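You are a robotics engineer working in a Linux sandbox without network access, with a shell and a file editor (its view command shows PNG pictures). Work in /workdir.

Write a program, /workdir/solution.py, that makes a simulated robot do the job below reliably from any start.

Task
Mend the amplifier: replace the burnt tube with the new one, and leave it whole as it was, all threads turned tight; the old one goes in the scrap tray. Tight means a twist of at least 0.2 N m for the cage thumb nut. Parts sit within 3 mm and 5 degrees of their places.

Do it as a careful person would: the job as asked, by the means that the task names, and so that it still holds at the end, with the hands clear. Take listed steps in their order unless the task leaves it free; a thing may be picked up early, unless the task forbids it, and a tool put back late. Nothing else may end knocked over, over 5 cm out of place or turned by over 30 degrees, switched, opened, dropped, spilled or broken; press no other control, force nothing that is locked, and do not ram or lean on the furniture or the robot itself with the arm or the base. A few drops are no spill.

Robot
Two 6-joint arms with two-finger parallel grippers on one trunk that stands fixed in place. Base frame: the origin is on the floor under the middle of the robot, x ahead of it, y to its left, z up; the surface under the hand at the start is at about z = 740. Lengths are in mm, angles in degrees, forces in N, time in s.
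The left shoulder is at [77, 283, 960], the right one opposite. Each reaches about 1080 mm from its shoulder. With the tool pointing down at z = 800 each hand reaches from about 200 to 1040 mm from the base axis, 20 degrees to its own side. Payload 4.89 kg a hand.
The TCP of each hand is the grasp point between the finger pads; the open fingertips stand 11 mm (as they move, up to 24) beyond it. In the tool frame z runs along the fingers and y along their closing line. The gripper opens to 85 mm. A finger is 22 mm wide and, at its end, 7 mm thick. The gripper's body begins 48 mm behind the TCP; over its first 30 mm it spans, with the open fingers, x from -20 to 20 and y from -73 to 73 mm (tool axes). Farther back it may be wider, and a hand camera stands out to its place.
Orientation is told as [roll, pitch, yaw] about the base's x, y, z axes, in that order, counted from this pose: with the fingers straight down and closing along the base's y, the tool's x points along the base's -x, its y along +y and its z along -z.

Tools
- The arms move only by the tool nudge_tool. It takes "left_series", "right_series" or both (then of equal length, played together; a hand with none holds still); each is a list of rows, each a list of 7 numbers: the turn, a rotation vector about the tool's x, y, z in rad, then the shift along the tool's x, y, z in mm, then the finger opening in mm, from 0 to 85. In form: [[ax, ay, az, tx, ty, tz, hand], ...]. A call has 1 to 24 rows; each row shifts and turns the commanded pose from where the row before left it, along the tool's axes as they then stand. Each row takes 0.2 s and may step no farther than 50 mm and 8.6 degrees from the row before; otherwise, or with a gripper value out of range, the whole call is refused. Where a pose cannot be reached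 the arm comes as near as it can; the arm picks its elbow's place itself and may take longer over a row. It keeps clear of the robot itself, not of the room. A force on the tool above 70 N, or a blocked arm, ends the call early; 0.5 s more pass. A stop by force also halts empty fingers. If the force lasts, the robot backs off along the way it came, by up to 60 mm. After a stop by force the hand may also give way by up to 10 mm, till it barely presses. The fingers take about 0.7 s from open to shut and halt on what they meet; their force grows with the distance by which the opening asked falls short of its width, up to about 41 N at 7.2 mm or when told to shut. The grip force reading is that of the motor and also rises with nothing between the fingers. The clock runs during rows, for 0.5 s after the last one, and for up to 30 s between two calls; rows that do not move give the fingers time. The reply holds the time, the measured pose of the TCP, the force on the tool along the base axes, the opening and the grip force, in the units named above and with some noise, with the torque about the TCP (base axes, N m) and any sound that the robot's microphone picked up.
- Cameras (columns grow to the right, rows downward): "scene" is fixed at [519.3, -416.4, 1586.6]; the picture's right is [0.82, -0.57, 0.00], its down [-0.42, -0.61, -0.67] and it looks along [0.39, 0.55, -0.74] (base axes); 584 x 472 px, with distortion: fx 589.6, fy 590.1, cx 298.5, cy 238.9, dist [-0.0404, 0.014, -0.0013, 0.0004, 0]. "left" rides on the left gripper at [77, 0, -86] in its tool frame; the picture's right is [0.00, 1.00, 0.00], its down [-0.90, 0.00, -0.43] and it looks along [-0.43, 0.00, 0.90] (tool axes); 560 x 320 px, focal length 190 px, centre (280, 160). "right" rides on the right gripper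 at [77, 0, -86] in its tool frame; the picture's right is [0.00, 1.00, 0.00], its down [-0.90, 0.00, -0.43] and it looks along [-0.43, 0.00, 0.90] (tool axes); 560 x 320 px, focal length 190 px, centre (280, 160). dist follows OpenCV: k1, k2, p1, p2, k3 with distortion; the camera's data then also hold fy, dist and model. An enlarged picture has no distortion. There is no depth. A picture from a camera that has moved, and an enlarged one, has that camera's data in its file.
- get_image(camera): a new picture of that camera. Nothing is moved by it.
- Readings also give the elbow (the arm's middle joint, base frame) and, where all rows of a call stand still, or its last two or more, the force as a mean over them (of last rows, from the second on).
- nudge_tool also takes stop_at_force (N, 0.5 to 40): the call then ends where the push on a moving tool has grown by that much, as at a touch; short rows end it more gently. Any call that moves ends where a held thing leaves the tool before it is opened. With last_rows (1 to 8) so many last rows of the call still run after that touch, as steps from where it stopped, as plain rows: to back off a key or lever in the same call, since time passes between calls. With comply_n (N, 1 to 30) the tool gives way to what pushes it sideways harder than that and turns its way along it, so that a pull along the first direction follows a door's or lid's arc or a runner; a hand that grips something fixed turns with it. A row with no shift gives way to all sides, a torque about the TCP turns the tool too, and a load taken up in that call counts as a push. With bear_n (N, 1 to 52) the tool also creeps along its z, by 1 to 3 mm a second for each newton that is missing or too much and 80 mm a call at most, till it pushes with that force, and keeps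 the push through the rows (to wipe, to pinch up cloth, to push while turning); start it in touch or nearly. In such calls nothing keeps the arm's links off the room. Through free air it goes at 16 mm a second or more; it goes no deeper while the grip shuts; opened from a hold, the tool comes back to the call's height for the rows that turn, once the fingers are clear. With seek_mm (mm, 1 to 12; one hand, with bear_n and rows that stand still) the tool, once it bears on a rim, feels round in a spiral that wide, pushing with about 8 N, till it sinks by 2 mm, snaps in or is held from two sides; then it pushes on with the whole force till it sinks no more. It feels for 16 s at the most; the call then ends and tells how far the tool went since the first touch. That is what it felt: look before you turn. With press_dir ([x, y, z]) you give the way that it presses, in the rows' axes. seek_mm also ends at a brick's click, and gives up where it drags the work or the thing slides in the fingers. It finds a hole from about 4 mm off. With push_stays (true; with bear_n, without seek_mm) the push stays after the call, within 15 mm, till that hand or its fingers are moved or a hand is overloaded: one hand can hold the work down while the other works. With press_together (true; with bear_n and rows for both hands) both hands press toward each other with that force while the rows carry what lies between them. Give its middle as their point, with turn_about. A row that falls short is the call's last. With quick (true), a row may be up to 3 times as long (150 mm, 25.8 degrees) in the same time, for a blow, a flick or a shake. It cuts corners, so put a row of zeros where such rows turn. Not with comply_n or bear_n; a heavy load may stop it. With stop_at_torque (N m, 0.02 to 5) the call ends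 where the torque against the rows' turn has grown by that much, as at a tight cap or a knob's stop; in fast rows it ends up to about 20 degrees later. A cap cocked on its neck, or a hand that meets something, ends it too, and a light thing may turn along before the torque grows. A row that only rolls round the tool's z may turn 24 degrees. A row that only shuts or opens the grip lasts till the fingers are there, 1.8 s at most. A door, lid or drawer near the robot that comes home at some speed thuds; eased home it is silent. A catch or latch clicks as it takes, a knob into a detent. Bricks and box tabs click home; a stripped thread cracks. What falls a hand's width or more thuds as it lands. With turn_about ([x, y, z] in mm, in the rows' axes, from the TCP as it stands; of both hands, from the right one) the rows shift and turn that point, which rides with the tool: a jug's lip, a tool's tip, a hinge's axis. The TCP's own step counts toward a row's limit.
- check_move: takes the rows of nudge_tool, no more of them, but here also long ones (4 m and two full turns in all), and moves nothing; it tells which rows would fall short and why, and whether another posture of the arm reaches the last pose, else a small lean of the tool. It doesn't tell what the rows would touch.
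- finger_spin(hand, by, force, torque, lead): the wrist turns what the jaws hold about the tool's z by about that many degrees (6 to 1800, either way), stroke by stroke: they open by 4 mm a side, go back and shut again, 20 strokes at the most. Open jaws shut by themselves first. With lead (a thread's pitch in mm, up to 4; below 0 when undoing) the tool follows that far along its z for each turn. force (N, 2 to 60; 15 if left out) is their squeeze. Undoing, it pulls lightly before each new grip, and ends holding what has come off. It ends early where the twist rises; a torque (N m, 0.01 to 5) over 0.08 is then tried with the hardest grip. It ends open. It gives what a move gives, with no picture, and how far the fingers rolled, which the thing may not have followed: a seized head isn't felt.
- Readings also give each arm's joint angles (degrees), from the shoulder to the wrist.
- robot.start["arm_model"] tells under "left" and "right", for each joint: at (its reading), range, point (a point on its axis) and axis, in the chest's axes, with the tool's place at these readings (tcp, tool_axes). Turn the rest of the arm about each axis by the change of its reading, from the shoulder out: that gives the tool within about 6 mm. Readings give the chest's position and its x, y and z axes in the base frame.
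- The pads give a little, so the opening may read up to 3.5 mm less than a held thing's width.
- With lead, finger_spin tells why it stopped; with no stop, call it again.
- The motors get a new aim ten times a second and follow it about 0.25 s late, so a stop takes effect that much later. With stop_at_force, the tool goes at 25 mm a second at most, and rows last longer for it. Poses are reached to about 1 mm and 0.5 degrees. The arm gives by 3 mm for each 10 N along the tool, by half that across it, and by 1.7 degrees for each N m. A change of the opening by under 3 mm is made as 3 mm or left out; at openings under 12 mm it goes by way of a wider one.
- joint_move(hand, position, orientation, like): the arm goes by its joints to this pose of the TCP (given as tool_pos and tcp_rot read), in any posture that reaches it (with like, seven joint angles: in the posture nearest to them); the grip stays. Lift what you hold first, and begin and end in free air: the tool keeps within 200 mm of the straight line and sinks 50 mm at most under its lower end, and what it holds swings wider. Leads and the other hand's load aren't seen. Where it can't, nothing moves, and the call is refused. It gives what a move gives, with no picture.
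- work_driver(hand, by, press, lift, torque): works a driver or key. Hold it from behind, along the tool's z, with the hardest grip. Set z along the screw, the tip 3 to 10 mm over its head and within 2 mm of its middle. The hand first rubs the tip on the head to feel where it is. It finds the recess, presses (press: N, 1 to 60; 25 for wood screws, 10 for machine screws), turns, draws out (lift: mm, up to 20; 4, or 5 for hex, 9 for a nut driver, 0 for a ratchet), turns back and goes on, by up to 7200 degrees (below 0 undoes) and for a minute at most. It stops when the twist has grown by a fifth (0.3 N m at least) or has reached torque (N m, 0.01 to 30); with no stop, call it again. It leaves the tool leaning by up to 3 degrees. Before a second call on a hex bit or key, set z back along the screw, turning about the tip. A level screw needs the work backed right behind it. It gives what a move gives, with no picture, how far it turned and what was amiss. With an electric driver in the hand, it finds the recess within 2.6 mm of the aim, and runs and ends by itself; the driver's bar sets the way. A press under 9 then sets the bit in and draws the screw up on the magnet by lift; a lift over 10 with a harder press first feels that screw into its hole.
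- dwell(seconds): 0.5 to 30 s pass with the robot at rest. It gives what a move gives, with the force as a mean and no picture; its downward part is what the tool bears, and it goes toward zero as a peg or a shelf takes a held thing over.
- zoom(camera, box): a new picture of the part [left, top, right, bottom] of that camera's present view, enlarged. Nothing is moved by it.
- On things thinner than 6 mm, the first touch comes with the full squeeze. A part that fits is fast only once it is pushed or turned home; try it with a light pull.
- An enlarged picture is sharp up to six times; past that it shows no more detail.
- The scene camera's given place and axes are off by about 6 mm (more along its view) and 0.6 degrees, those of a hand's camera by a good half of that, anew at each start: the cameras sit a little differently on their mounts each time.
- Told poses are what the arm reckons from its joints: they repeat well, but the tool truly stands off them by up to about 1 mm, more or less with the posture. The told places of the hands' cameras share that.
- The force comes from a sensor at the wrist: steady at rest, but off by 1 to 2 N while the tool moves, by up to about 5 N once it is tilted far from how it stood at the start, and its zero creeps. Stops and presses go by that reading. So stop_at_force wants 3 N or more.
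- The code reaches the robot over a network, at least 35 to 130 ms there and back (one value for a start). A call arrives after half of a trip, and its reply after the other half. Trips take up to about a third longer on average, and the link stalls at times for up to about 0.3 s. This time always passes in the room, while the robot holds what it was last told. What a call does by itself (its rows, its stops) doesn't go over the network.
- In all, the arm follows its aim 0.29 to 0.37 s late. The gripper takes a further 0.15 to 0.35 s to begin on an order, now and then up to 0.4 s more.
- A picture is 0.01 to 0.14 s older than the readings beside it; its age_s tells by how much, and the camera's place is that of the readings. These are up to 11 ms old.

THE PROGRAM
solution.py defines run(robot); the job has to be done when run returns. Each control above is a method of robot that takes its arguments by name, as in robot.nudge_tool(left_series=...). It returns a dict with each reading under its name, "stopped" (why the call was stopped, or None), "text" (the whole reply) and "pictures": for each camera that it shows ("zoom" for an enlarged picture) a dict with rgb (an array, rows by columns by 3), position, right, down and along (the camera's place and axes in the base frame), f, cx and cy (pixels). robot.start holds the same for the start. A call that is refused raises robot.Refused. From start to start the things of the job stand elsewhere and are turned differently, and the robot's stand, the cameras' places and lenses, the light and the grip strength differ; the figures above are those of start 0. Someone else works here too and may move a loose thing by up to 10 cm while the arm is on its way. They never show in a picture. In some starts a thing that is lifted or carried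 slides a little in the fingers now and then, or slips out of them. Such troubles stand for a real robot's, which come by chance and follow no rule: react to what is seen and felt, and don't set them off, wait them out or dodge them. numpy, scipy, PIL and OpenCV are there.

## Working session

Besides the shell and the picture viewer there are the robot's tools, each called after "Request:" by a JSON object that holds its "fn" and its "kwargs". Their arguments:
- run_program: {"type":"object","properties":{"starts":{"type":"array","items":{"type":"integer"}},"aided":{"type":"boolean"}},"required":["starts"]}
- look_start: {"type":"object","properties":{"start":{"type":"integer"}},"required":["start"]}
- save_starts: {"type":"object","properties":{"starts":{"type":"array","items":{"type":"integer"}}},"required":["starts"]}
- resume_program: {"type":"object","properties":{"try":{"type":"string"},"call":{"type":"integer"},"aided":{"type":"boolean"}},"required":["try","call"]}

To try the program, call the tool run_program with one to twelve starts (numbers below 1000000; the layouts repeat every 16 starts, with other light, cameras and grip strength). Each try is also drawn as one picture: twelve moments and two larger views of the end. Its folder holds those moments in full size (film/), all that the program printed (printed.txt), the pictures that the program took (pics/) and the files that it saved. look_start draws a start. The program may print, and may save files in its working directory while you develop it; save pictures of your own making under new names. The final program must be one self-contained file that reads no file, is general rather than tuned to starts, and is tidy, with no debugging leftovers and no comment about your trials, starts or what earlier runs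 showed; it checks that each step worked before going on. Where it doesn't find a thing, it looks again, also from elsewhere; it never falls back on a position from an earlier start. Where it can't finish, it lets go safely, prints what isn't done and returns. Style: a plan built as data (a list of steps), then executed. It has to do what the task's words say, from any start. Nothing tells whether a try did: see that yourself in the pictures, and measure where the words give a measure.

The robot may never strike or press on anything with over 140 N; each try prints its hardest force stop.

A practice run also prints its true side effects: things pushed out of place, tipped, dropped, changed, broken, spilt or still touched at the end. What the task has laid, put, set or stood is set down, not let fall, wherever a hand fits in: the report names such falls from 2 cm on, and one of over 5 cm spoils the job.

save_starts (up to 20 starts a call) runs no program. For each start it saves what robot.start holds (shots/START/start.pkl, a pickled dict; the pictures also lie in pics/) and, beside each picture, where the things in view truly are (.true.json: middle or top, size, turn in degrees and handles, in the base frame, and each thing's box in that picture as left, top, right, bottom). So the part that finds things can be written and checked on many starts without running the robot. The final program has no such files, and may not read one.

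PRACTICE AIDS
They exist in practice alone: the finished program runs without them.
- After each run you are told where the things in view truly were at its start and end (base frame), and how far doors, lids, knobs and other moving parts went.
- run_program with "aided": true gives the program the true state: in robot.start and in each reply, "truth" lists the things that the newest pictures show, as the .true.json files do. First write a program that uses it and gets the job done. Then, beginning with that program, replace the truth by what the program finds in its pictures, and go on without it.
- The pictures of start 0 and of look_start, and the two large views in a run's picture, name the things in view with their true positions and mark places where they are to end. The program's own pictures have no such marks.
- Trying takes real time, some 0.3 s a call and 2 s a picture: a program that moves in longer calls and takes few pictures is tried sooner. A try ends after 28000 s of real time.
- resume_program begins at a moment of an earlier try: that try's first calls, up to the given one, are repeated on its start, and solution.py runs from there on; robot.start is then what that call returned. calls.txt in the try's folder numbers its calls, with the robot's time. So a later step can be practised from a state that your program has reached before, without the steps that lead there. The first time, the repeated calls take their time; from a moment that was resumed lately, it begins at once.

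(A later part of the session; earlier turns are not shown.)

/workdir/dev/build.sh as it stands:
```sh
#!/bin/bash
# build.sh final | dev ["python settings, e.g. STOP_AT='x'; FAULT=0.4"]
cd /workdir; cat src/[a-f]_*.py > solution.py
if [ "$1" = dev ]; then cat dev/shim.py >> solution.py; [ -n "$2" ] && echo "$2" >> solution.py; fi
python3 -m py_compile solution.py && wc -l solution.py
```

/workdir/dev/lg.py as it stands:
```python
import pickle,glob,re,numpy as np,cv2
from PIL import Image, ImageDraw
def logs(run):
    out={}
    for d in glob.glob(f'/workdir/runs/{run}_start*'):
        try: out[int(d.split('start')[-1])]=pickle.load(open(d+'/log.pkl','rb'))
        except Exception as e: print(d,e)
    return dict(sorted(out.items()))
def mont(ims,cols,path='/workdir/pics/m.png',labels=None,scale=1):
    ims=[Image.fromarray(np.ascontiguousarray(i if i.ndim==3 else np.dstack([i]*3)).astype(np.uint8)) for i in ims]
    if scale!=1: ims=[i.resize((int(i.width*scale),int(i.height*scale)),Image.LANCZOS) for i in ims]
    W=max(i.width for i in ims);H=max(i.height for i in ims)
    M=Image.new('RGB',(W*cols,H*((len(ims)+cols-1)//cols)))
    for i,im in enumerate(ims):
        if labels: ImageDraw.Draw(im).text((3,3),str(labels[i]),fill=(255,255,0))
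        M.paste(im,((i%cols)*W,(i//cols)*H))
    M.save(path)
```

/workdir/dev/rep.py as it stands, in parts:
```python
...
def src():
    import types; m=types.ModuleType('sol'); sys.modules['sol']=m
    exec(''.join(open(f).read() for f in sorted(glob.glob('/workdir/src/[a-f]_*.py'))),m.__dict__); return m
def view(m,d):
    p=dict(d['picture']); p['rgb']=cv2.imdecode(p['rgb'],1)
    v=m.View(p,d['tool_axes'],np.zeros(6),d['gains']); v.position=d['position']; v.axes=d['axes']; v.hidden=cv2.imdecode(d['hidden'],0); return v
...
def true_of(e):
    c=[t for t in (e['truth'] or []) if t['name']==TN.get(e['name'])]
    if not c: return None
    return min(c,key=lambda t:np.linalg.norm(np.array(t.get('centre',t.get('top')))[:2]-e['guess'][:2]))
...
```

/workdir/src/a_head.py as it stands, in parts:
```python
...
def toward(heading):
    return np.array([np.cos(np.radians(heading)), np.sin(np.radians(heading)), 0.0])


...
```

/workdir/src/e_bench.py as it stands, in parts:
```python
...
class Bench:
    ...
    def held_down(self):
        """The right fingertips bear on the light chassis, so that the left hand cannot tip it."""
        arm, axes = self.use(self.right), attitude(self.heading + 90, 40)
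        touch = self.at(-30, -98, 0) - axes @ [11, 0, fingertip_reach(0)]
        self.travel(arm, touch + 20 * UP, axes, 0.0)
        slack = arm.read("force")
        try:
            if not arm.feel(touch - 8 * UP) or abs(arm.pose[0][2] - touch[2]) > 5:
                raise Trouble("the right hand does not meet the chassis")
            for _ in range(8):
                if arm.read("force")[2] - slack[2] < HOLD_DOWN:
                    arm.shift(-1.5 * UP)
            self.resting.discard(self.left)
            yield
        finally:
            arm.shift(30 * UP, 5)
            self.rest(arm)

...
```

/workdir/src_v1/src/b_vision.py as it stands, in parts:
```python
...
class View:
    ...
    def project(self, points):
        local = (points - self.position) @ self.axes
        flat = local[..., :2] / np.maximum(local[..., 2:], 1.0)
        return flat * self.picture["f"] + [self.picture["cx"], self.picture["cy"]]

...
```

```bash
cd /workdir && python3 dev/rep.py 032 57 118 162 | cut -c1-210
```

```text
118 313.2 l [4] [685.4, 371.0, 853.3] [-0.3, -0.2, 89.3] F [0.0, -0.3, 0.5] T -0.03 w 76.5  
== take off the screening can 313.2
119 317.2 l [16] [500.0, 439.7, 980.1] [-0.1, -0.1, 0.1] F [-0.3, -0.5, 0.7] T -0.02 w 85.1  
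120 322.8 r [24] [818.5, 8.1, 882.8] [0.1, -37.1, 83.7] F [-0.7, 1.7, 0.6] T -0.07 w 0.0  
121 324.5 r [5] [841.5, 35.2, 843.0] [0.1, -39.9, 89.8] F [-0.1, 2.0, 0.0] T 0.02 w 0.0  
122 325.6 r [2] [839.3, 35.5, 845.8] [0.1, -39.9, 89.8] F [0.3, 2.4, 0.9] T 0.05 w 0.0  
123 327.7 r [7, 4.0] [839.4, 35.4, 825.5] [0.1, -39.9, 89.8] F [0.7, 2.6, 1.7] T 0.06 w 0.0 stopped in row 7 (right hand): the force on the tool changed 
124 328.8 r [2] [839.3, 35.4, 825.5] [0.0, -40.0, 89.8] F [-0.2, 2.6, 5.1] T 0.04 w 0.0  
125 329.9 r [2] [839.3, 35.4, 825.5] [0.0, -40.0, 89.8] F [-0.7, 2.5, 6.8] T 0.05 w 0.0  
126 331.1 r [2] [839.3, 35.3, 825.5] [0.0, -40.1, 89.8] F [-1.4, 2.0, 10.4] T 0.03 w 0.0  
127 332.2 r [2] [839.3, 35.3, 825.5] [0.0, -40.2, 89.9] F [-1.8, 2.1, 12.0] T 0.05 w 0.0  
128 333.3 r [2] [839.3, 35.2, 825.5] [-0.1, -40.3, 89.9] F [-2.4, 2.0, 15.7] T 0.03 w 0.0  
129 334.4 r [2] [839.3, 35.2, 825.5] [-0.1, -40.3, 89.9] F [-2.8, 1.8, 17.3] T 0.05 w 0.0  
130 335.6 r [2] [839.3, 35.2, 825.5] [-0.1, -40.4, 89.9] F [-3.6, 1.7, 20.9] T 0.03 w 0.0  
131 341.3 l [24] [871.0, 140.6, 897.4] [0.0, 0.0, -90.1] F [-0.6, 0.1, 1.0] T -0.02 w 42.4  
132 343.8 l [9, 5] [870.8, 140.6, 862.2] [0.0, 0.0, -90.1] F [-0.2, 0.0, 1.3] T -0.01 w 42.4  
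133 346.0 l [1] [870.3, 140.5, 861.8] [0.0, 0.0, -90.1] F [-3.6, 1.4, 1.5] T 0.0 w 28.0  
134 349.2 l [8, 40] [871.0, 141.0, 893.2] [0.1, 0.0, -90.1] F [-0.4, 0.2, -0.5] T -0.04 w 28.0  heard: pop
135 351.3 r [7] [839.2, 35.0, 844.4] [0.1, -39.9, 89.8] F [0.4, 2.4, -0.1] T 0.05 w 0.0  
136 356.9 r [24] [558.2, -307.6, 961.4] [0.0, -6.9, 15.4] F [-1.4, 0.6, 0.0] T -0.01 w 85.1  
137 358.8 r [6] [499.0, -379.3, 978.7] [-0.2, -0.2, -0.1] F [-0.9, 1.2, 0.4] T 0.02 w 85.1  
138 360.6 l [5] [870.3, 140.8, 943.2] [0.0, 0.0, -90.1] F [-0.4, -0.3, 0.5] T -0.03 w 28.0  
139 363.0 l [2] [869.5, 140.6, 944.0] [0.0, 0.0, -90.1] F [-0.2, -0.9, 0.1] T -0.03 w 37.1  heard: thud
140 364.5 l [1] [869.6, 140.6, 944.0] [0.0, 0.0, -90.1] F [-0.6, -0.7, 0.2] T -0.03 w 0.0  
   SLIP
       black tube cage [686.0, 371.0, 776.0] -91.0 0
       new tube [850.0, -123.0, 762.0] -63.0 90
       red screening can [871.0, 139.0, 835.0] -87.0 0
       cage thumb nut [850.0, 431.0, 747.0] 117.0 5
       cage thumb nut [848.0, 345.0, 759.0] 146.0 0
       amp scrap [933.0, -86.0, 755.0] -85.0 None
       amplifier chassis [896.0, 139.0, 820.0] -90.0 0
       amplifier repair board [941.0, 139.0, 753.0] -90.0 0
       scrap tray [933.0, -86.0, 765.0] -85.0 0
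       tube amplifier leaflet [1200.0, 119.0, 873.0] -90.0 0
   TROUBLE the can has slipped from the fingers take_off/take_out/park/set_down/travel/check_hold
143 372.2 l [24] [498.8, 438.6, 978.6] [-0.1, -0.1, 0.2] F [0.2, -0.9, 0.0] T -0.02 w 85.1  
144 377.8 r [24] [817.6, 8.1, 884.4] [-0.2, -37.5, 84.1] F [-0.1, 2.2, -0.2] T -0.01 w 0.0  
145 379.5 r [5] [840.1, 35.5, 845.2] [0.0, -40.1, 90.0] F [0.8, 1.9, 1.1] T 0.12 w 0.0  
146 381.2 r [7, 4.0] [840.4, 35.4, 831.4] [0.0, -40.2, 89.9] F [0.4, 2.0, 1.5] T 0.11 w 0.0 stopped in row 6 (right hand): the force on the tool changed 
147 383.4 r [7] [839.9, 35.1, 861.1] [0.0, -40.1, 89.9] F [0.3, 2.4, -0.1] T 0.05 w 0.0  
148 388.9 r [24] [513.9, -360.2, 980.0] [-0.1, -2.0, 4.2] F [-1.1, 0.7, 0.0] T 0.01 w 85.1  
149 390.3 r [3] [499.1, -379.2, 980.1] [-0.3, -0.3, -0.1] F [-0.4, 0.5, -0.1] T 0.01 w 85.1  
   TROUBLE the right hand does not meet the chassis gather/take_back/take_out/__enter__/held_down
150 395.8 r [24] [817.0, 8.2, 884.2] [-0.1, -37.2, 84.1] F [0.2, 1.6, 0.5] T 0.01 w 0.0  
151 397.5 r [5] [839.6, 35.4, 844.9] [-0.2, -39.9, 90.0] F [0.2, 1.7, 1.2] T 0.06 w 0.0  
152 399.3 r [7, 4.0] [839.9, 35.0, 831.3] [-0.2, -39.9, 90.0] F [0.8, 2.4, 1.5] T 0.06 w 0.0 stopped in row 6 (right hand): the force on the tool changed 
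153 401.4 r [7] [839.7, 35.2, 860.9] [-0.3, -39.9, 90.0] F [0.9, 2.3, -0.2] T 0.09 w 0.0  
154 407.0 r [24] [514.8, -361.1, 980.3] [0.1, -1.9, 4.2] F [-1.6, 0.4, -0.1] T 0.02 w 85.1  
155 408.3 r [3] [499.9, -379.6, 980.4] [0.0, 0.0, 0.1] F [-1.3, 0.4, -0.2] T 0.02 w 85.1  
   TROUBLE the right hand does not meet the chassis gather/take_back/take_out/__enter__/held_down
156 413.9 r [24] [816.6, 9.0, 883.6] [0.1, -37.1, 84.1] F [0.0, 1.3, -0.3] T 0.0 w 0.0  
157 415.6 r [5] [839.2, 36.1, 845.4] [0.0, -39.9, 90.2] F [-0.3, 2.0, 0.8] T 0.02 w 0.0  
158 417.4 r [7, 4.0] [839.5, 36.2, 831.4] [0.1, -39.9, 90.1] F [0.2, 2.3, 1.6] T 0.05 w 0.0 stopped in row 6 (right hand): the force on the tool changed 
159 419.5 r [7] [839.1, 35.7, 861.0] [0.0, -39.9, 90.1] F [0.8, 1.7, 0.2] T 0.09 w 0.0  
160 425.1 r [24] [527.8, -342.6, 973.4] [-0.1, -3.6, 7.8] F [-1.1, 1.2, -0.1] T 0.0 w 84.8  
161 426.7 r [4] [498.5, -378.9, 978.5] [0.2, 0.1, -0.1] F [-0.8, 1.1, 0.3] T 0.02 w 84.8  
   TROUBLE the right hand does not meet the chassis gather/take_back/take_out/__enter__/held_down
162 432.3 r [24] [817.0, 8.8, 884.4] [-0.1, -37.6, 84.1] F [0.3, 1.7, -0.2] T 0.03 w 0.0  
```

View /workdir/runs/032_start57/film.png

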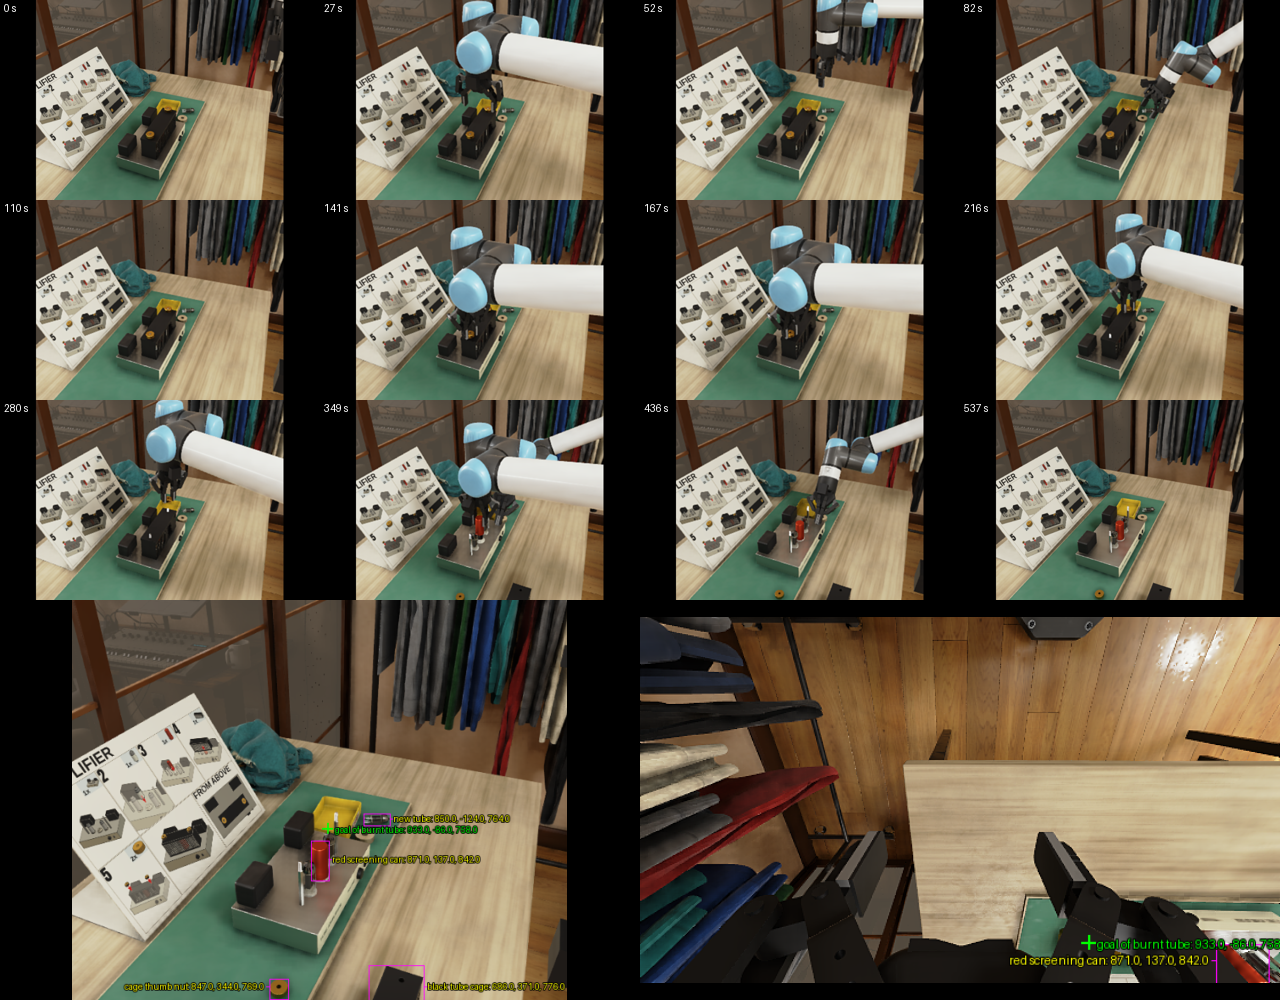

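```bash
cd /workdir && sed -i 's/or abs(arm.pose\[0\]\[2\] - touch\[2\]) > 5:/or arm.pose[0][2] - touch[2] > 10:/' src/e_bench.py && grep -n "does not meet" -B1 src/e_bench.py && dev/build.sh final && python3 - <<'E'
import sys; sys.path.insert(0,'/workdir/dev')
from rep import *
l=logs('032')[59]
st=[(e['what'],e['n']) for e in l if e['t']=='step']; print(st)
for e in l:
    if e['t']=='offset': print('offset',e['n'],e['out'].round(2),e['origin'].round(1),round(e['heading'],2),[(t['name'],t.get('centre')) for t in e['truth'] if 'chassis' in t['name']])
    if e['t']=='cal': print('cal',e['hand'],e['mount'].round(2),e['marks'].round(1).tolist())
    if e['t']=='measure' and e['name']=='NEW_TUBE':
        t=true_of(e); print(e['n'],'tube',np.round(e['raw'][0],1).tolist(),round(float(e['raw'][1])),round(float(e['raw'][2]),2),t and (t.get('centre'),t['yaw'],t.get('tilt')))
a=dict(st)['plug in the new tube']
rows=[e for e in l if e['t']=='call' and 'pos' in e]
for lo,hi in ((a,a+22),(407,440),(571,596)):
    print('--')
    for e in rows:
        if lo<=e['n']<=hi and e['hand']=='left' and (e['stopped'] or e['args'].get('left_series')==1): print(e['n'],e['pos'],e['rot'],e['F'],e['w'])
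E
```

```text
392-            if not arm.feel(touch - 8 * UP) or arm.pose[0][2] - touch[2] > 10:
393:                raise Trouble("the right hand does not meet the chassis")
1526 solution.py
[('measure the amplifier', 0), ('note the edges of the chassis', 24), ('find the tray and the new tube', 26), ('undo the left nut', 61), ('undo the right nut', 88), ('take off the cage', 114), ('take off the screening can', 123), ('pull the burnt tube', 177), ('lay the burnt tube in the scrap tray', 203), ('fetch the new tube', 220), ("check the amplifier's place", 230), ('plug in the new tube', 235), ("check the amplifier's place", 591), ('put on the screening can', 593), ("check the amplifier's place", 644), ('put on the cage', 646), ('tighten the right nut', 655), ('tighten the left nut', 682), ('withdraw the hands', 715)]
cal left [ 1.09 -1.71  2.84  0.06 -0.02  0.27] [[870.8, 214.8, 885.3], [870.9, 66.7, 885.3]]
offset 26 [ 0.52 -0.72  0.03] [870.8 140.7 799.3] 0.06 [('amplifier chassis', [895.0, 140.0, 818.0])]
cal right [ 2.3   0.52  7.2  -0.14  0.1   0.36] [[855.2, -60.5, 762.2]]
59 tube [881.8, -85.9, 761.3] -160 0.9 ([883.0, -85.0, 762.0], 109.0, 90)
61 tube [882.4, -85.6, 761.3] -160 0.89 ([883.0, -85.0, 762.0], 109.0, 90)
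offset 177 [ 0.7  -0.73  0.03] [870.8 140.7 799.3] 0.06 [('amplifier chassis', [895.0, 140.0, 818.0])]
222 tube [882.1, -83.5, 761.3] -160 0.86 ([883.0, -84.0, 762.0], 110.0, 90)
offset 235 [ 0.53 -0.49  0.09] [871.  140.7 799.3] 0.06 [('amplifier chassis', [896.0, 140.0, 818.0])]
237 tube [665.3, 2.0, 750.3] 89 0.82 ([663.0, 0.0, 751.0], 0.0, 90)
offset 412 [ 0.43 -0.71 -0.02] [871.  141.  799.3] 0.12 [('amplifier chassis', [895.0, 140.0, 818.0])]
414 tube [662.3, -0.1, 750.3] 91 0.78 ([660.0, -2.0, 750.0], 0.0, 90)
offset 576 [ 1.09 -0.89  0.03] [870.9 141.  799.3] 0.06 [('amplifier chassis', [896.0, 140.0, 818.0])]
578 tube [657.6, -1.2, 750.3] -91 0.81 ([656.0, -3.0, 750.0], -2.0, 90)
offset 593 [ 0.31 -0.71  0.03] [871.5 140.8 799.3] 0.06 [('amplifier chassis', [896.0, 140.0, 818.0])]
offset 630 [ 0.58 -0.86 -0.  ] [871.3 140.8 799.3] 0.05 [('amplifier chassis', [896.0, 140.0, 818.0])]
offset 646 [ 0.56 -0.56  0.11] [871.4 140.7 799.3] 0.01 [('amplifier chassis', [896.0, 140.0, 818.0])]
--
240 [666.0, 13.1, 764.5] [-0.2, 44.9, 89.0] [0.9, 0.8, -0.2] 21.6
242 [857.5, 141.4, 847.0] [0.5, -45.0, 0.0] [-0.6, 0.9, 1.6] 20.8
245 [856.0, 140.9, 847.2] [-0.2, -45.1, 0.0] [-0.8, 1.7, 2.2] 20.8
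248 [857.7, 140.5, 846.6] [-0.2, -45.2, 0.5] [-0.2, 0.6, 1.7] 20.8
251 [855.2, 141.2, 847.9] [0.0, -45.0, -0.1] [0.0, 1.1, 1.9] 20.8
254 [858.8, 141.0, 847.0] [-0.1, -44.9, -0.1] [-1.0, 1.8, 0.9] 20.8
257 [857.4, 140.5, 846.6] [0.0, -45.0, 0.4] [0.2, 1.2, 2.1] 20.8
--
408 [660.8, 11.4, 764.4] [0.1, 44.9, 90.4] [1.2, 0.6, 0.1] 20.8
409 [660.8, 11.4, 764.4] [0.1, 44.9, 90.4] [0.8, 0.9, -0.3] 29.6
417 [661.6, 10.4, 765.5] [0.1, 45.3, 90.8] [0.5, 0.5, -0.4] 20.8
419 [855.4, 140.7, 845.5] [-0.3, -44.9, 0.2] [-0.8, 1.7, 2.3] 20.8
422 [854.8, 140.7, 845.4] [-0.2, -45.1, 0.1] [-0.2, 1.1, 2.0] 20.8
425 [855.9, 141.0, 845.8] [-0.2, -45.0, 0.1] [-0.7, 1.1, 1.0] 20.8
428 [853.9, 141.0, 846.0] [0.5, -45.2, 0.1] [0.7, 0.9, 2.2] 20.8
431 [857.5, 141.1, 846.4] [-0.1, -45.0, 0.1] [-1.4, 0.9, 1.8] 20.8
434 [855.4, 139.7, 845.9] [-0.1, -45.0, 0.1] [-0.1, 2.4, 1.2] 20.8
437 [854.5, 141.9, 845.9] [-0.3, -45.3, 0.1] [-0.3, 1.2, 0.6] 20.8
440 [856.2, 140.0, 845.9] [0.7, -44.4, -0.6] [-0.8, 1.6, 0.9] 20.8
--
572 [660.2, 11.4, 766.4] [-5.8, 45.1, 85.6] [0.4, 1.2, 0.4] 20.8
573 [660.2, 11.4, 766.4] [-5.8, 45.1, 85.6] [0.6, 1.5, 0.3] 29.6
582 [656.5, -12.0, 765.2] [-0.1, 45.1, -90.9] [-0.4, -0.2, 1.1] 20.8
584 [855.6, 140.5, 839.5] [-0.1, -44.8, 0.1] [-0.4, 2.0, 2.0] 20.8
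590 [855.8, 140.5, 838.0] [-0.1, -45.0, 0.1] [-0.5, 2.2, 0.1] 29.6
```

```bash
cd /workdir && python3 - <<'E'
import sys; sys.path.insert(0,'/workdir/dev')
from rep import *
m=src(); l=logs('032')[59]; ims=[];lab=[]
for e in l:
    if e['t']=='measure' and e['name']=='NEW_TUBE' and e['n']>100:
        v=view(m,e['view']); p,h,s=e['raw']; im=np.ascontiguousarray(v.picture['rgb']).copy()
        a,b=v.project(np.array([p,p+34*m.toward(h)])).astype(int); cv2.circle(im,tuple(map(int,b)),6,(255,0,0),2)
        ims.append(im); lab.append(f"{e['n']} h={h:.0f} s={s:.2f}")
mont(ims,2,labels=lab)
E
```

```text
(no output)
```

View /workdir/pics/m.png

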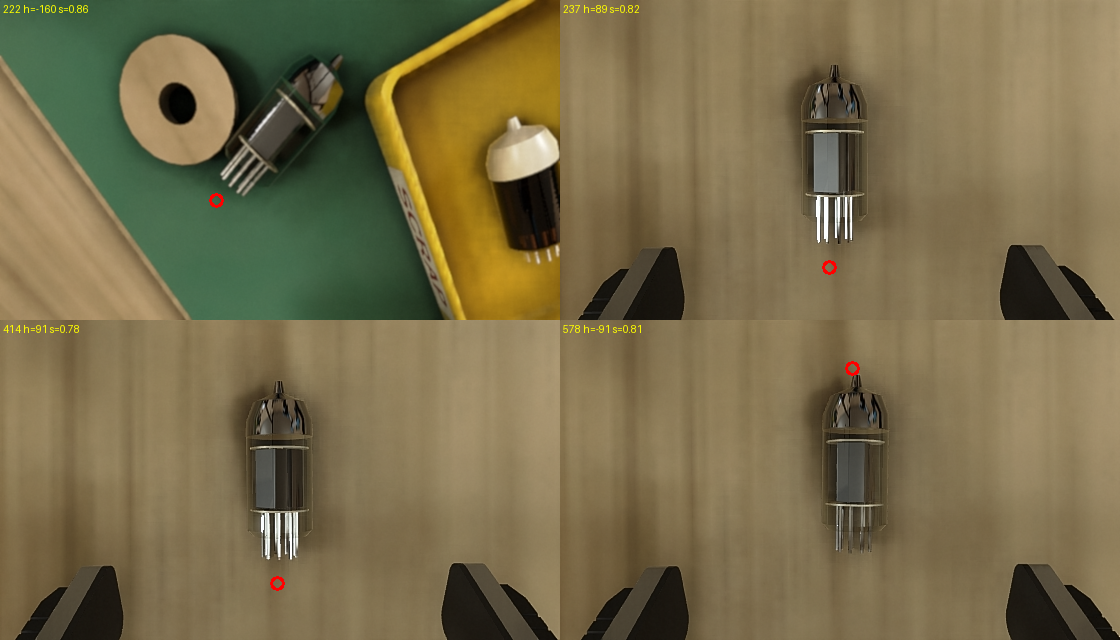

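Request:
{"fn": "run_program", "kwargs": {"starts": [1612,1613,1614,1615,1616,1617,1618,1619,1620,1621,1625,1627]}}

```text
start 1612: the program ran to its end; ended at 837 s after 311 calls; force stops 0; side effects: none; picture: runs/033_start1612/film.png
truly, at the start (base frame, mm): black tube cage middle [870.0, 140.0, 836.0], turned -90.0 degrees; new tube middle [744.0, -60.0, 751.0], turned -11.0 degrees; red screening can middle [870.0, 140.0, 833.0], turned -90.0 degrees; cage thumb nut middle [870.0, 214.0, 879.0], turned -90.0 degrees; cage thumb nut middle [870.0, 66.0, 879.0], turned -90.0 degrees; amp scrap top [933.0, -105.0, 755.0], turned 82.0 degrees; amplifier chassis middle [895.0, 140.0, 818.0], turned -90.0 degrees
truly, at the end (base frame, mm): black tube cage middle [872.0, 139.0, 836.0], turned -90.0 degrees; new tube middle [871.0, 140.0, 829.0], turned -72.0 degrees; red screening can middle [871.0, 140.0, 833.0], turned -90.0 degrees; cage thumb nut middle [871.0, 214.0, 879.0], turned 138.0 degrees; cage thumb nut middle [871.0, 66.0, 879.0], turned 140.0 degrees; burnt tube middle [930.0, -105.0, 765.0], turned 0.0 degrees; amp scrap top [933.0, -105.0, 755.0], turned 82.0 degrees
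The amplifier is mended.

start 1613: the program ran to its end; ended at 889 s after 323 calls; force stops 0; side effects: none; picture: runs/033_start1613/film.png
truly, at the start (base frame, mm): black tube cage middle [870.0, 140.0, 836.0], turned -90.0 degrees; new tube middle [775.0, 32.0, 751.0], turned -97.0 degrees; red screening can middle [870.0, 140.0, 833.0], turned -90.0 degrees; cage thumb nut middle [870.0, 214.0, 879.0], turned -90.0 degrees; cage thumb nut middle [870.0, 66.0, 879.0], turned -90.0 degrees; amp scrap top [960.0, -150.0, 755.0], turned -90.0 degrees; amplifier chassis middle [895.0, 140.0, 818.0], turned -90.0 degrees
truly, at the end (base frame, mm): black tube cage middle [871.0, 138.0, 836.0], turned -90.0 degrees; red screening can middle [870.0, 139.0, 833.0], turned -90.0 degrees; cage thumb nut middle [870.0, 213.0, 879.0], turned -157.0 degrees; cage thumb nut middle [871.0, 65.0, 879.0], turned -55.0 degrees; burnt tube middle [960.0, -151.0, 766.0], turned 0.0 degrees; amp scrap top [960.0, -151.0, 755.0], turned -90.0 degrees
The amplifier is mended.

start 1614: the program ran to its end; ended at 843 s after 297 calls; force stops 0; side effects: none; picture: runs/033_start1614/film.png
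truly, at the start (base frame, mm): black tube cage middle [870.0, 240.0, 836.0], turned -90.0 degrees; new tube middle [862.0, 73.0, 761.0], turned 61.0 degrees; red screening can middle [870.0, 240.0, 833.0], turned -90.0 degrees; cage thumb nut middle [870.0, 314.0, 879.0], turned -90.0 degrees; cage thumb nut middle [870.0, 166.0, 879.0], turned -90.0 degrees; amp scrap top [960.0, -50.0, 755.0], turned -90.0 degrees; amplifier chassis middle [895.0, 240.0, 818.0], turned -90.0 degrees
truly, at the end (base frame, mm): black tube cage middle [870.0, 240.0, 836.0], turned -90.0 degrees; new tube middle [870.0, 240.0, 829.0], turned -166.0 degrees; red screening can middle [870.0, 240.0, 833.0], turned -90.0 degrees; cage thumb nut middle [870.0, 314.0, 879.0], turned 167.0 degrees; cage thumb nut middle [870.0, 166.0, 879.0], turned -160.0 degrees; burnt tube middle [964.0, -50.0, 765.0], turned 0.0 degrees; amp scrap top [960.0, -50.0, 755.0], turned -90.0 degrees
The amplifier is mended.

start 1615: the program ran to its end; ended at 816 s after 309 calls; force stops 0; side effects: none; picture: runs/033_start1615/film.png
truly, at the start (base frame, mm): black tube cage middle [870.0, 140.0, 836.0], turned -90.0 degrees; new tube middle [815.0, -21.0, 762.0], turned 16.0 degrees; cage thumb nut middle [870.0, 214.0, 879.0], turned -90.0 degrees; cage thumb nut middle [870.0, 66.0, 879.0], turned -90.0 degrees; amp scrap top [960.0, -150.0, 755.0], turned -90.0 degrees; amplifier chassis middle [895.0, 140.0, 818.0], turned -90.0 degrees
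truly, at the end (base frame, mm): black tube cage middle [870.0, 140.0, 836.0], turned -90.0 degrees; new tube middle [870.0, 140.0, 829.0], turned 159.0 degrees; red screening can middle [870.0, 140.0, 833.0], turned -90.0 degrees; cage thumb nut middle [870.0, 214.0, 879.0], turned -158.0 degrees; cage thumb nut middle [870.0, 66.0, 879.0], turned -172.0 degrees; burnt tube middle [958.0, -150.0, 765.0], turned 0.0 degrees; amp scrap top [960.0, -150.0, 755.0], turned -90.0 degrees
The amplifier is mended.

start 1616: the program ran to its end; ended at 832 s after 307 calls; force stops 0; side effects: none; picture: runs/033_start1616/film.png
truly, at the start (base frame, mm): black tube cage middle [870.0, 140.0, 836.0], turned -90.0 degrees; new tube middle [857.0, -138.0, 762.0], turned -41.0 degrees; red screening can middle [870.0, 140.0, 833.0], turned -90.0 degrees; cage thumb nut middle [870.0, 214.0, 879.0], turned -90.0 degrees; cage thumb nut middle [870.0, 66.0, 879.0], turned -90.0 degrees; amp scrap top [960.0, -150.0, 755.0], turned -90.0 degrees; amplifier chassis middle [895.0, 140.0, 818.0], turned -90.0 degrees
truly, at the end (base frame, mm): black tube cage middle [870.0, 138.0, 836.0], turned -90.0 degrees; new tube middle [870.0, 139.0, 829.0], turned -165.0 degrees; red screening can middle [870.0, 139.0, 833.0], turned -90.0 degrees; cage thumb nut middle [870.0, 213.0, 879.0], turned -157.0 degrees; cage thumb nut middle [870.0, 65.0, 879.0], turned 105.0 degrees; burnt tube middle [960.0, -150.0, 766.0], turned 0.0 degrees; amp scrap top [960.0, -151.0, 755.0], turned -90.0 degrees
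The amplifier is mended.

start 1617: the program ran to its end; ended at 856 s after 346 calls; force stops 0; side effects: none; picture: runs/033_start1617/film.png
truly, at the start (base frame, mm): black tube cage middle [870.0, 140.0, 836.0], turned -90.0 degrees; new tube middle [877.0, -113.0, 762.0], turned 26.0 degrees; red screening can middle [870.0, 140.0, 833.0], turned -90.0 degrees; cage thumb nut middle [870.0, 214.0, 879.0], turned -90.0 degrees; cage thumb nut middle [870.0, 66.0, 879.0], turned -90.0 degrees; amp scrap top [960.0, -150.0, 755.0], turned -90.0 degrees
truly, at the end (base frame, mm): black tube cage middle [872.0, 140.0, 836.0], turned -90.0 degrees; new tube middle [871.0, 140.0, 829.0], turned 165.0 degrees; red screening can middle [871.0, 140.0, 833.0], turned -90.0 degrees; cage thumb nut middle [871.0, 214.0, 879.0], turned -160.0 degrees; cage thumb nut middle [871.0, 66.0, 879.0], turned 121.0 degrees; burnt tube middle [962.0, -151.0, 766.0], turned 0.0 degrees; amp scrap top [961.0, -150.0, 755.0], turned -90.0 degrees
The amplifier is mended.

start 1618: the program ran to its end; ended at 799 s after 340 calls; force stops 0; side effects: none; picture: runs/033_start1618/film.png
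truly, at the start (base frame, mm): black tube cage middle [870.0, 140.0, 836.0], turned -90.0 degrees; new tube middle [861.0, -121.0, 762.0], turned 38.0 degrees; red screening can middle [870.0, 140.0, 833.0], turned -90.0 degrees; cage thumb nut middle [870.0, 214.0, 879.0], turned -90.0 degrees; cage thumb nut middle [870.0, 66.0, 879.0], turned -90.0 degrees; amp scrap top [960.0, -150.0, 755.0], turned -90.0 degrees
truly, at the end (base frame, mm): black tube cage middle [870.0, 137.0, 844.0], turned -89.0 degrees; new tube middle [870.0, 136.0, 837.0], turned 165.0 degrees; red screening can middle [870.0, 136.0, 840.0], turned -90.0 degrees; cage thumb nut middle [847.0, 430.0, 747.0], turned 124.0 degrees; cage thumb nut middle [846.0, 342.0, 769.0], turned 146.0 degrees; burnt tube middle [961.0, -153.0, 768.0], turned 0.0 degrees; amp scrap top [960.0, -152.0, 757.0], turned -90.0 degrees
tighten the right nut: the fingers met something on the way to the right nut
tighten the right nut: the fingers met something on the way to the right nut
tighten the right nut: the fingers met something on the way to the right nut
tighten the right nut: the fingers met something on the way to the right nut
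tighten the right nut: the fingers met something on the way to the right nut
tighten the right nut: the fingers met something on the way to the right nut
tighten the right nut: the fingers met something on the way to the right nut
tighten the right nut: the fingers met something on the way to the right nut
tighten the right nut: the fingers met something on the way to the right nut
tighten the right nut: the fingers met something on the way to the right nut
Not done: tighten the right nut; tighten the left nut; withdraw the hands

start 1619: the program ran to its end; ended at 855 s after 330 calls; force stops 0; side effects: none; picture: runs/033_start1619/film.png
truly, at the start (base frame, mm): black tube cage middle [870.0, 190.0, 836.0], turned -90.0 degrees; new tube middle [829.0, 30.0, 762.0], turned -16.0 degrees; red screening can middle [870.0, 190.0, 833.0], turned -90.0 degrees; cage thumb nut middle [870.0, 264.0, 879.0], turned -90.0 degrees; cage thumb nut middle [870.0, 116.0, 879.0], turned -90.0 degrees; amp scrap top [960.0, -100.0, 755.0], turned -90.0 degrees
truly, at the end (base frame, mm): black tube cage middle [870.0, 191.0, 836.0], turned -90.0 degrees; new tube middle [870.0, 190.0, 829.0], turned 156.0 degrees; red screening can middle [870.0, 190.0, 833.0], turned -90.0 degrees; cage thumb nut middle [870.0, 264.0, 879.0], turned -152.0 degrees; cage thumb nut middle [870.0, 116.0, 879.0], turned 126.0 degrees; burnt tube middle [960.0, -101.0, 766.0], turned 0.0 degrees; amp scrap top [960.0, -100.0, 755.0], turned -90.0 degrees
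The amplifier is mended.

start 1620: the program ran to its end; ended at 857 s after 320 calls; force stops 0; side effects: none; picture: runs/033_start1620/film.png
truly, at the start (base frame, mm): black tube cage middle [870.0, 140.0, 836.0], turned -90.0 degrees; new tube middle [808.0, -18.0, 762.0], turned 80.0 degrees; red screening can middle [870.0, 140.0, 833.0], turned -90.0 degrees; cage thumb nut middle [870.0, 214.0, 879.0], turned -90.0 degrees; cage thumb nut middle [870.0, 66.0, 879.0], turned -90.0 degrees; amp scrap top [951.0, -81.0, 755.0], turned -75.0 degrees
truly, at the end (base frame, mm): black tube cage middle [870.0, 141.0, 836.0], turned -90.0 degrees; new tube middle [870.0, 140.0, 829.0], turned -135.0 degrees; red screening can middle [870.0, 140.0, 833.0], turned -90.0 degrees; cage thumb nut middle [870.0, 214.0, 879.0], turned -160.0 degrees; cage thumb nut middle [870.0, 66.0, 879.0], turned -137.0 degrees; burnt tube middle [949.0, -80.0, 765.0], turned 1.0 degrees; amp scrap top [951.0, -81.0, 755.0], turned -74.0 degrees
undo the right nut: the right nut has slipped from the fingers
The amplifier is mended.

start 1621: the program ran to its end; ended at 837 s after 311 calls; force stops 0; side effects: none; picture: runs/033_start1621/film.png
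truly, at the start (base frame, mm): black tube cage middle [870.0, 140.0, 836.0], turned -90.0 degrees; new tube middle [881.0, -19.0, 762.0], turned 11.0 degrees; red screening can middle [870.0, 140.0, 833.0], turned -90.0 degrees; cage thumb nut middle [870.0, 214.0, 879.0], turned -90.0 degrees; cage thumb nut middle [870.0, 66.0, 879.0], turned -90.0 degrees; amp scrap top [960.0, -150.0, 755.0], turned -90.0 degrees; amplifier chassis middle [895.0, 140.0, 818.0], turned -90.0 degrees
truly, at the end (base frame, mm): black tube cage middle [870.0, 140.0, 836.0], turned -90.0 degrees; new tube middle [870.0, 140.0, 829.0], turned 166.0 degrees; red screening can middle [870.0, 140.0, 833.0], turned -90.0 degrees; cage thumb nut middle [870.0, 214.0, 879.0], turned 142.0 degrees; cage thumb nut middle [870.0, 66.0, 879.0], turned -161.0 degrees; burnt tube middle [956.0, -148.0, 765.0], turned 1.0 degrees; amp scrap top [960.0, -150.0, 755.0], turned -90.0 degrees
The amplifier is mended.

start 1625: the program ran to its end; ended at 835 s after 305 calls; force stops 0; side effects: none; picture: runs/033_start1625/film.png
truly, at the start (base frame, mm): black tube cage middle [870.0, 140.0, 836.0], turned -90.0 degrees; new tube middle [849.0, -121.0, 762.0], turned -64.0 degrees; red screening can middle [870.0, 140.0, 833.0], turned -90.0 degrees; cage thumb nut middle [870.0, 214.0, 879.0], turned -90.0 degrees; cage thumb nut middle [870.0, 66.0, 879.0], turned -90.0 degrees; amp scrap top [932.0, -85.0, 755.0], turned -84.0 degrees; amplifier chassis middle [895.0, 140.0, 818.0], turned -90.0 degrees
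truly, at the end (base frame, mm): black tube cage middle [871.0, 140.0, 836.0], turned -90.0 degrees; new tube middle [870.0, 140.0, 829.0], turned 157.0 degrees; red screening can middle [870.0, 140.0, 833.0], turned -90.0 degrees; cage thumb nut middle [870.0, 214.0, 879.0], turned -158.0 degrees; cage thumb nut middle [870.0, 66.0, 879.0], turned -160.0 degrees; burnt tube middle [932.0, -85.0, 766.0], turned 0.0 degrees; amp scrap top [932.0, -85.0, 755.0], turned -84.0 degrees
The amplifier is mended.

start 1627: the program ran to its end; ended at 859 s after 311 calls; force stops 0; side effects: none; picture: runs/033_start1627/film.png
truly, at the start (base frame, mm): black tube cage middle [870.0, 140.0, 836.0], turned -90.0 degrees; new tube middle [883.0, -85.0, 762.0], turned 109.0 degrees; red screening can middle [870.0, 140.0, 833.0], turned -90.0 degrees; cage thumb nut middle [870.0, 214.0, 879.0], turned -90.0 degrees; cage thumb nut middle [870.0, 66.0, 879.0], turned -90.0 degrees; amp scrap top [960.0, -150.0, 755.0], turned -90.0 degrees
truly, at the end (base frame, mm): black tube cage middle [872.0, 139.0, 836.0], turned -90.0 degrees; new tube middle [871.0, 140.0, 829.0], turned 140.0 degrees; red screening can middle [871.0, 140.0, 833.0], turned -90.0 degrees; cage thumb nut middle [871.0, 214.0, 879.0], turned -156.0 degrees; cage thumb nut middle [871.0, 66.0, 879.0], turned 130.0 degrees; burnt tube middle [962.0, -151.0, 766.0], turned 1.0 degrees; amp scrap top [961.0, -150.0, 755.0], turned -90.0 degrees
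The amplifier is mended.
```

View /workdir/runs/033_start1618/film.png

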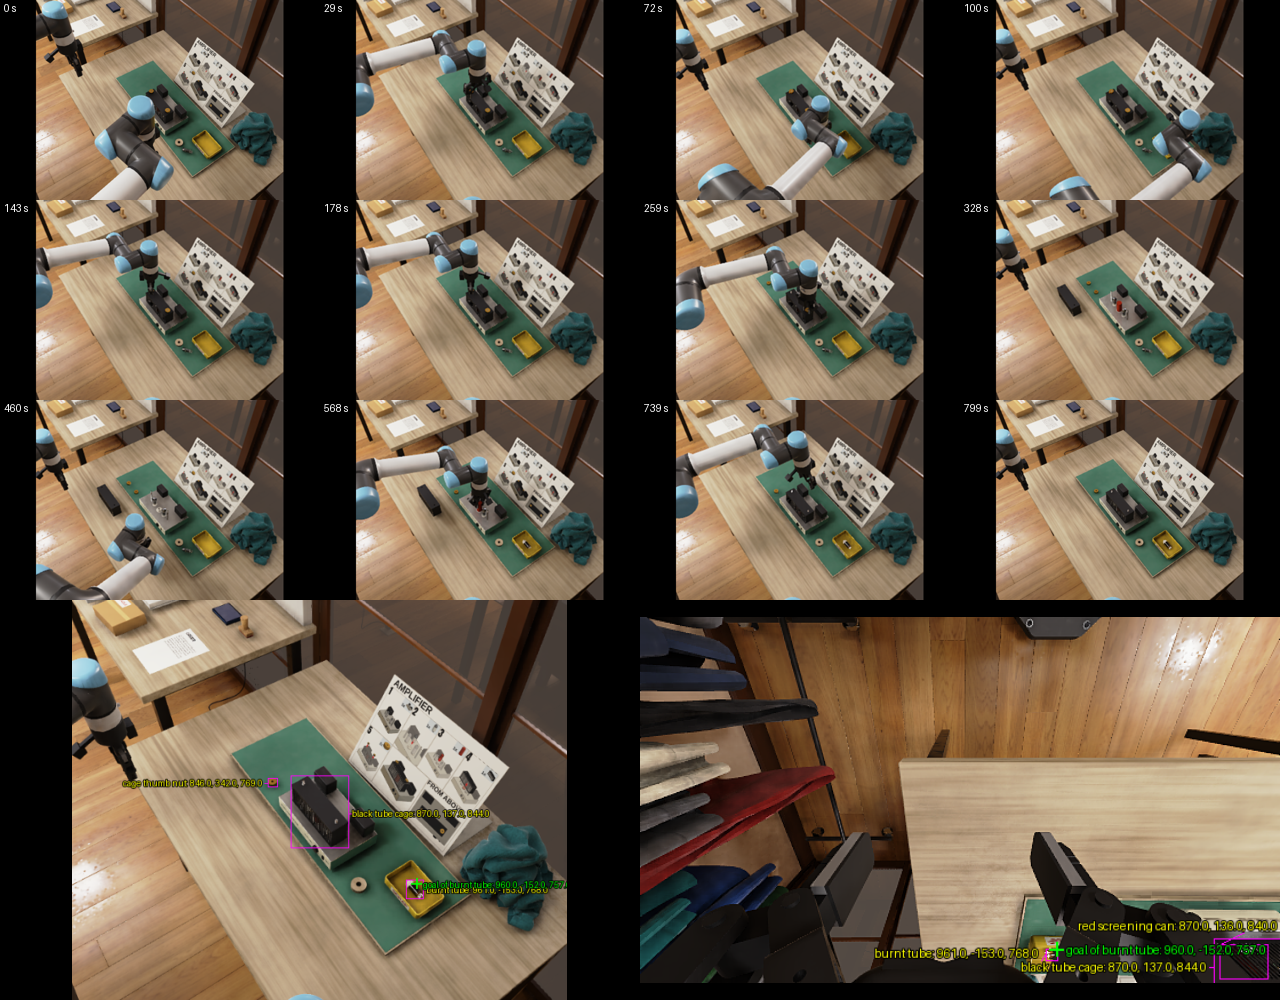

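```bash
cd /workdir && cp solution.py final_v2.py && cp -r src src_v2 && sed -n '60,290p' runs/033_start1618/calls.txt | awk '{printf "%s:%s%s ", $1,$2, ($4=="nudge_tool"?"":"["$4"]")}'; echo; ls runs/033_start1618/film runs/033_start1618/pics | tr '\n' ' ' | sed 's/[0-9]*_[a-z]*.json//g'
```

```text
60:113.4[zoom] 61:119.9 62:120.8 63:126.4 64:127.4 65:129.9 66:131.4 67:134.8 68:139.8 69:143.1 70:148.3 71:151.7 72:157.2 73:160.5 74:165.8 75:169.1 76:174.8 77:178.1 78:183.2 79:186.6 80:191.9 81:195.2 82:196.5 83:198.9 84:202.8 85:205.8 86:207.1 87:208.9 88:214.5 89:219.4 90:220.5 91:223.1 92:224.6 93:227.9 94:233.2 95:236.6 96:241.6 97:245.0 98:250.4 99:253.7 100:258.9 101:262.3 102:267.5 103:270.8 104:276.1 105:279.4 106:284.7 107:288.0 108:289.4 109:291.7 110:296.0 111:299.0 112:300.3 113:301.9 114:305.4 115:307.9 116:310.0 117:312.3 118:317.5 119:320.4 120:321.7 121:323.4 122:327.6 123:333.2 124:334.9 125:337.0 126:338.1 127:339.2 128:340.4 129:341.5 130:342.6 131:343.7 132:344.9 133:346.0 134:352.4 135:353.6 136:356.1 137:357.4 138:359.8 139:361.9 140:367.5 141:369.4 142:372.9 143:375.8 144:377.9 145:379.7 146:384.4 147:390.0 148:391.7 149:393.8 150:394.9 151:396.0 152:397.2 153:398.3 154:399.4 155:400.6 156:401.7 157:402.9 158:409.1 159:411.7 160:413.0 161:415.3 162:417.5 163:423.0 164:424.9 165:430.3 166:433.2 167:435.3 168:437.0 169:442.4 170:448.1 171:449.1 172:449.2[zoom] 173:454.1 174:454.2[zoom] 175:457.5 176:460.0 177:461.4 178:465.7 179:468.7 180:470.0 181:471.6 182:474.0 183:474.1[zoom] 184:477.1 185:477.3[zoom] 186:480.8 187:480.9[zoom] 188:485.2 189:487.8 190:489.1 191:493.1 192:496.1 193:497.4 194:499.1 195:504.3 196:505.4 197:511.0 198:511.9 199:512.0[zoom] 200:516.5 201:517.6 202:517.8[zoom] 203:520.6 204:523.2 205:524.5 206:529.9 207:532.0 208:533.5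 209:535.0 210:536.5 211:537.7 212:539.0 213:540.5 214:543.5 215:543.6[zoom] 216:547.9 217:548.0[zoom] 218:550.7 219:553.2 220:555.1 221:559.3 222:560.4 223:565.4 224:566.9 225:568.4 226:570.0 227:571.5 228:572.6 229:573.9 230:575.5 231:579.6 232:579.8[zoom] 233:584.0 234:584.2[zoom] 235:589.4 236:591.9 237:594.0 238:598.8 239:604.1 240:605.4 241:606.5 242:607.6 243:608.8 244:610.0 245:611.1 246:612.2 247:613.4 248:614.5 249:615.7 250:616.8 251:618.0 252:619.1 253:620.3 254:621.4 255:622.6 256:623.9 257:625.0 258:626.1 259:627.4 260:628.5 261:629.7 262:630.8 263:632.1 264:633.3 265:634.4 266:635.5 267:636.7 268:638.7 269:640.2 270:644.4 271:644.6[zoom] 272:647.0 273:648.1 274:650.6 275:651.7 276:655.9 277:656.0[zoom] 278:660.5 279:660.6[zoom] 280:663.1 281:665.7 282:666.8 283:671.8 284:671.9[zoom] 285:676.4 286:676.5[zoom] 287:679.7 288:682.1 289:683.2 290:688.9 
runs/033_start1618/film: 00_0s.png 01_29s.png 02_72s.png 03_100s.png 04_143s.png 05_178s.png 06_259s.png 07_328s.png 08_460s.png 09_568s.png 10_739s.png 11_799s.png  runs/033_start1618/pics:  000_left.png  000_right.png  000_scene.png  004_left.png  005_zoom.png  006_zoom.png  008_zoom.png  011_zoom.png  013_zoom.png  016_zoom.png  018_zoom.png  021_zoom.png  023_zoom.png  026_zoom.png  028_zoom.png  031_zoom.png  037_right.png  039_zoom.png  044_zoom.png  047_zoom.png  049_zoom.png  052_zoom.png  054_zoom.png  057_zoom.png  059_zoom.png  063_right.png  066_zoom.png  068_zoom.png  071_right.png  073_zoom.png  076_zoom.png  211_zoom.png  213_zoom.png  223_zoom.png  225_zoom.png  227_zoom.png  241_zoom.png  244_zoom.png  258_zoom.png  260_zoom.png  276_zoom.png  278_zoom.png  317_zoom.png  323_zoom.png  325_zoom.png  331_zoom.png  333_zoom.png  339_zoom.png  341_zoom.png  347_zoom.png  349_zoom.png  354_zoom.png  356_zoom.png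  362_zoom.png  364_zoom.png  369_zoom.png  371_zoom.png  376_zoom.png  378_zoom.png  384_zoom.png  386_zoom.png 
```

```bash
cd /workdir && cat > dev/peek.py <<'E'
def run(robot):
    r = robot.start
    print(r["clock"], r["left_tool_pos"], r["left_force"], r["left_width"], r.get("stopped"))
    for wait in (0, 3):
        if wait:
            robot.dwell(seconds=wait)
        t = robot.get_image(camera="scene")["truth"]
        print([(x["name"][-9:], x.get("centre"), x.get("tilt")) for x in t if any(k in x["name"] for k in ("nut", "board", "chassis", "cage"))])
E
cp dev/peek.py solution.py
```

```text
(no output)
```

Request:
{"fn": "resume_program", "kwargs": {"try": "033_start1618", "call": 230, "aided": true}}

```text
start 1618: the program ran to its end; ended at 579 s after 3 calls; force stops 0; side effects: none; picture: runs/034_start1618/film.png
truly, at the start (base frame, mm): black tube cage middle [870.0, 140.0, 836.0], turned -90.0 degrees; new tube middle [861.0, -121.0, 762.0], turned 38.0 degrees; red screening can middle [870.0, 140.0, 833.0], turned -90.0 degrees; cage thumb nut middle [870.0, 214.0, 879.0], turned -90.0 degrees; cage thumb nut middle [870.0, 66.0, 879.0], turned -90.0 degrees; amp scrap top [960.0, -150.0, 755.0], turned -90.0 degrees
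truly, at the end (base frame, mm): black tube cage middle [685.0, 370.0, 776.0], turned -90.0 degrees; new tube middle [869.0, 139.0, 829.0], turned 166.0 degrees; red screening can middle [869.0, 139.0, 833.0], turned -90.0 degrees; cage thumb nut middle [845.0, 430.0, 747.0], turned 143.0 degrees; cage thumb nut middle [844.0, 345.0, 758.0], turned 146.0 degrees; burnt tube middle [960.0, -151.0, 766.0], turned 0.0 degrees; amp scrap top [960.0, -150.0, 755.0], turned -90.0 degrees; amplifier chassis middle [894.0, 140.0, 819.0], turned -90.0 degrees; amplifier repair board middle [939.0, 140.0, 752.0], turned -90.0 degrees; tube amplifier leaflet middle [1191.0, 97.0, 873.0], turned -89.0 degrees; scrap tray middle [960.0, -150.0, 765.0], turned -90.0 degrees
575.5 [869.7, 139.4, 895.2] [0.1, -0.2, -2.1] 42.1 None
[('tube cage', [685.0, 370.0, 776.0], 0), ('thumb nut', [847.0, 430.0, 747.0], 5), ('thumb nut', [846.0, 345.0, 757.0], 0), ('r chassis', [895.0, 140.0, 818.0], 0), ('air board', [940.0, 140.0, 751.0], 0)]
[('tube cage', [685.0, 370.0, 776.0], 0), ('thumb nut', [845.0, 430.0, 747.0], 5), ('thumb nut', [845.0, 345.0, 758.0], 0), ('r chassis', [894.0, 140.0, 819.0], 0), ('air board', [939.0, 140.0, 752.0], 0)]
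```

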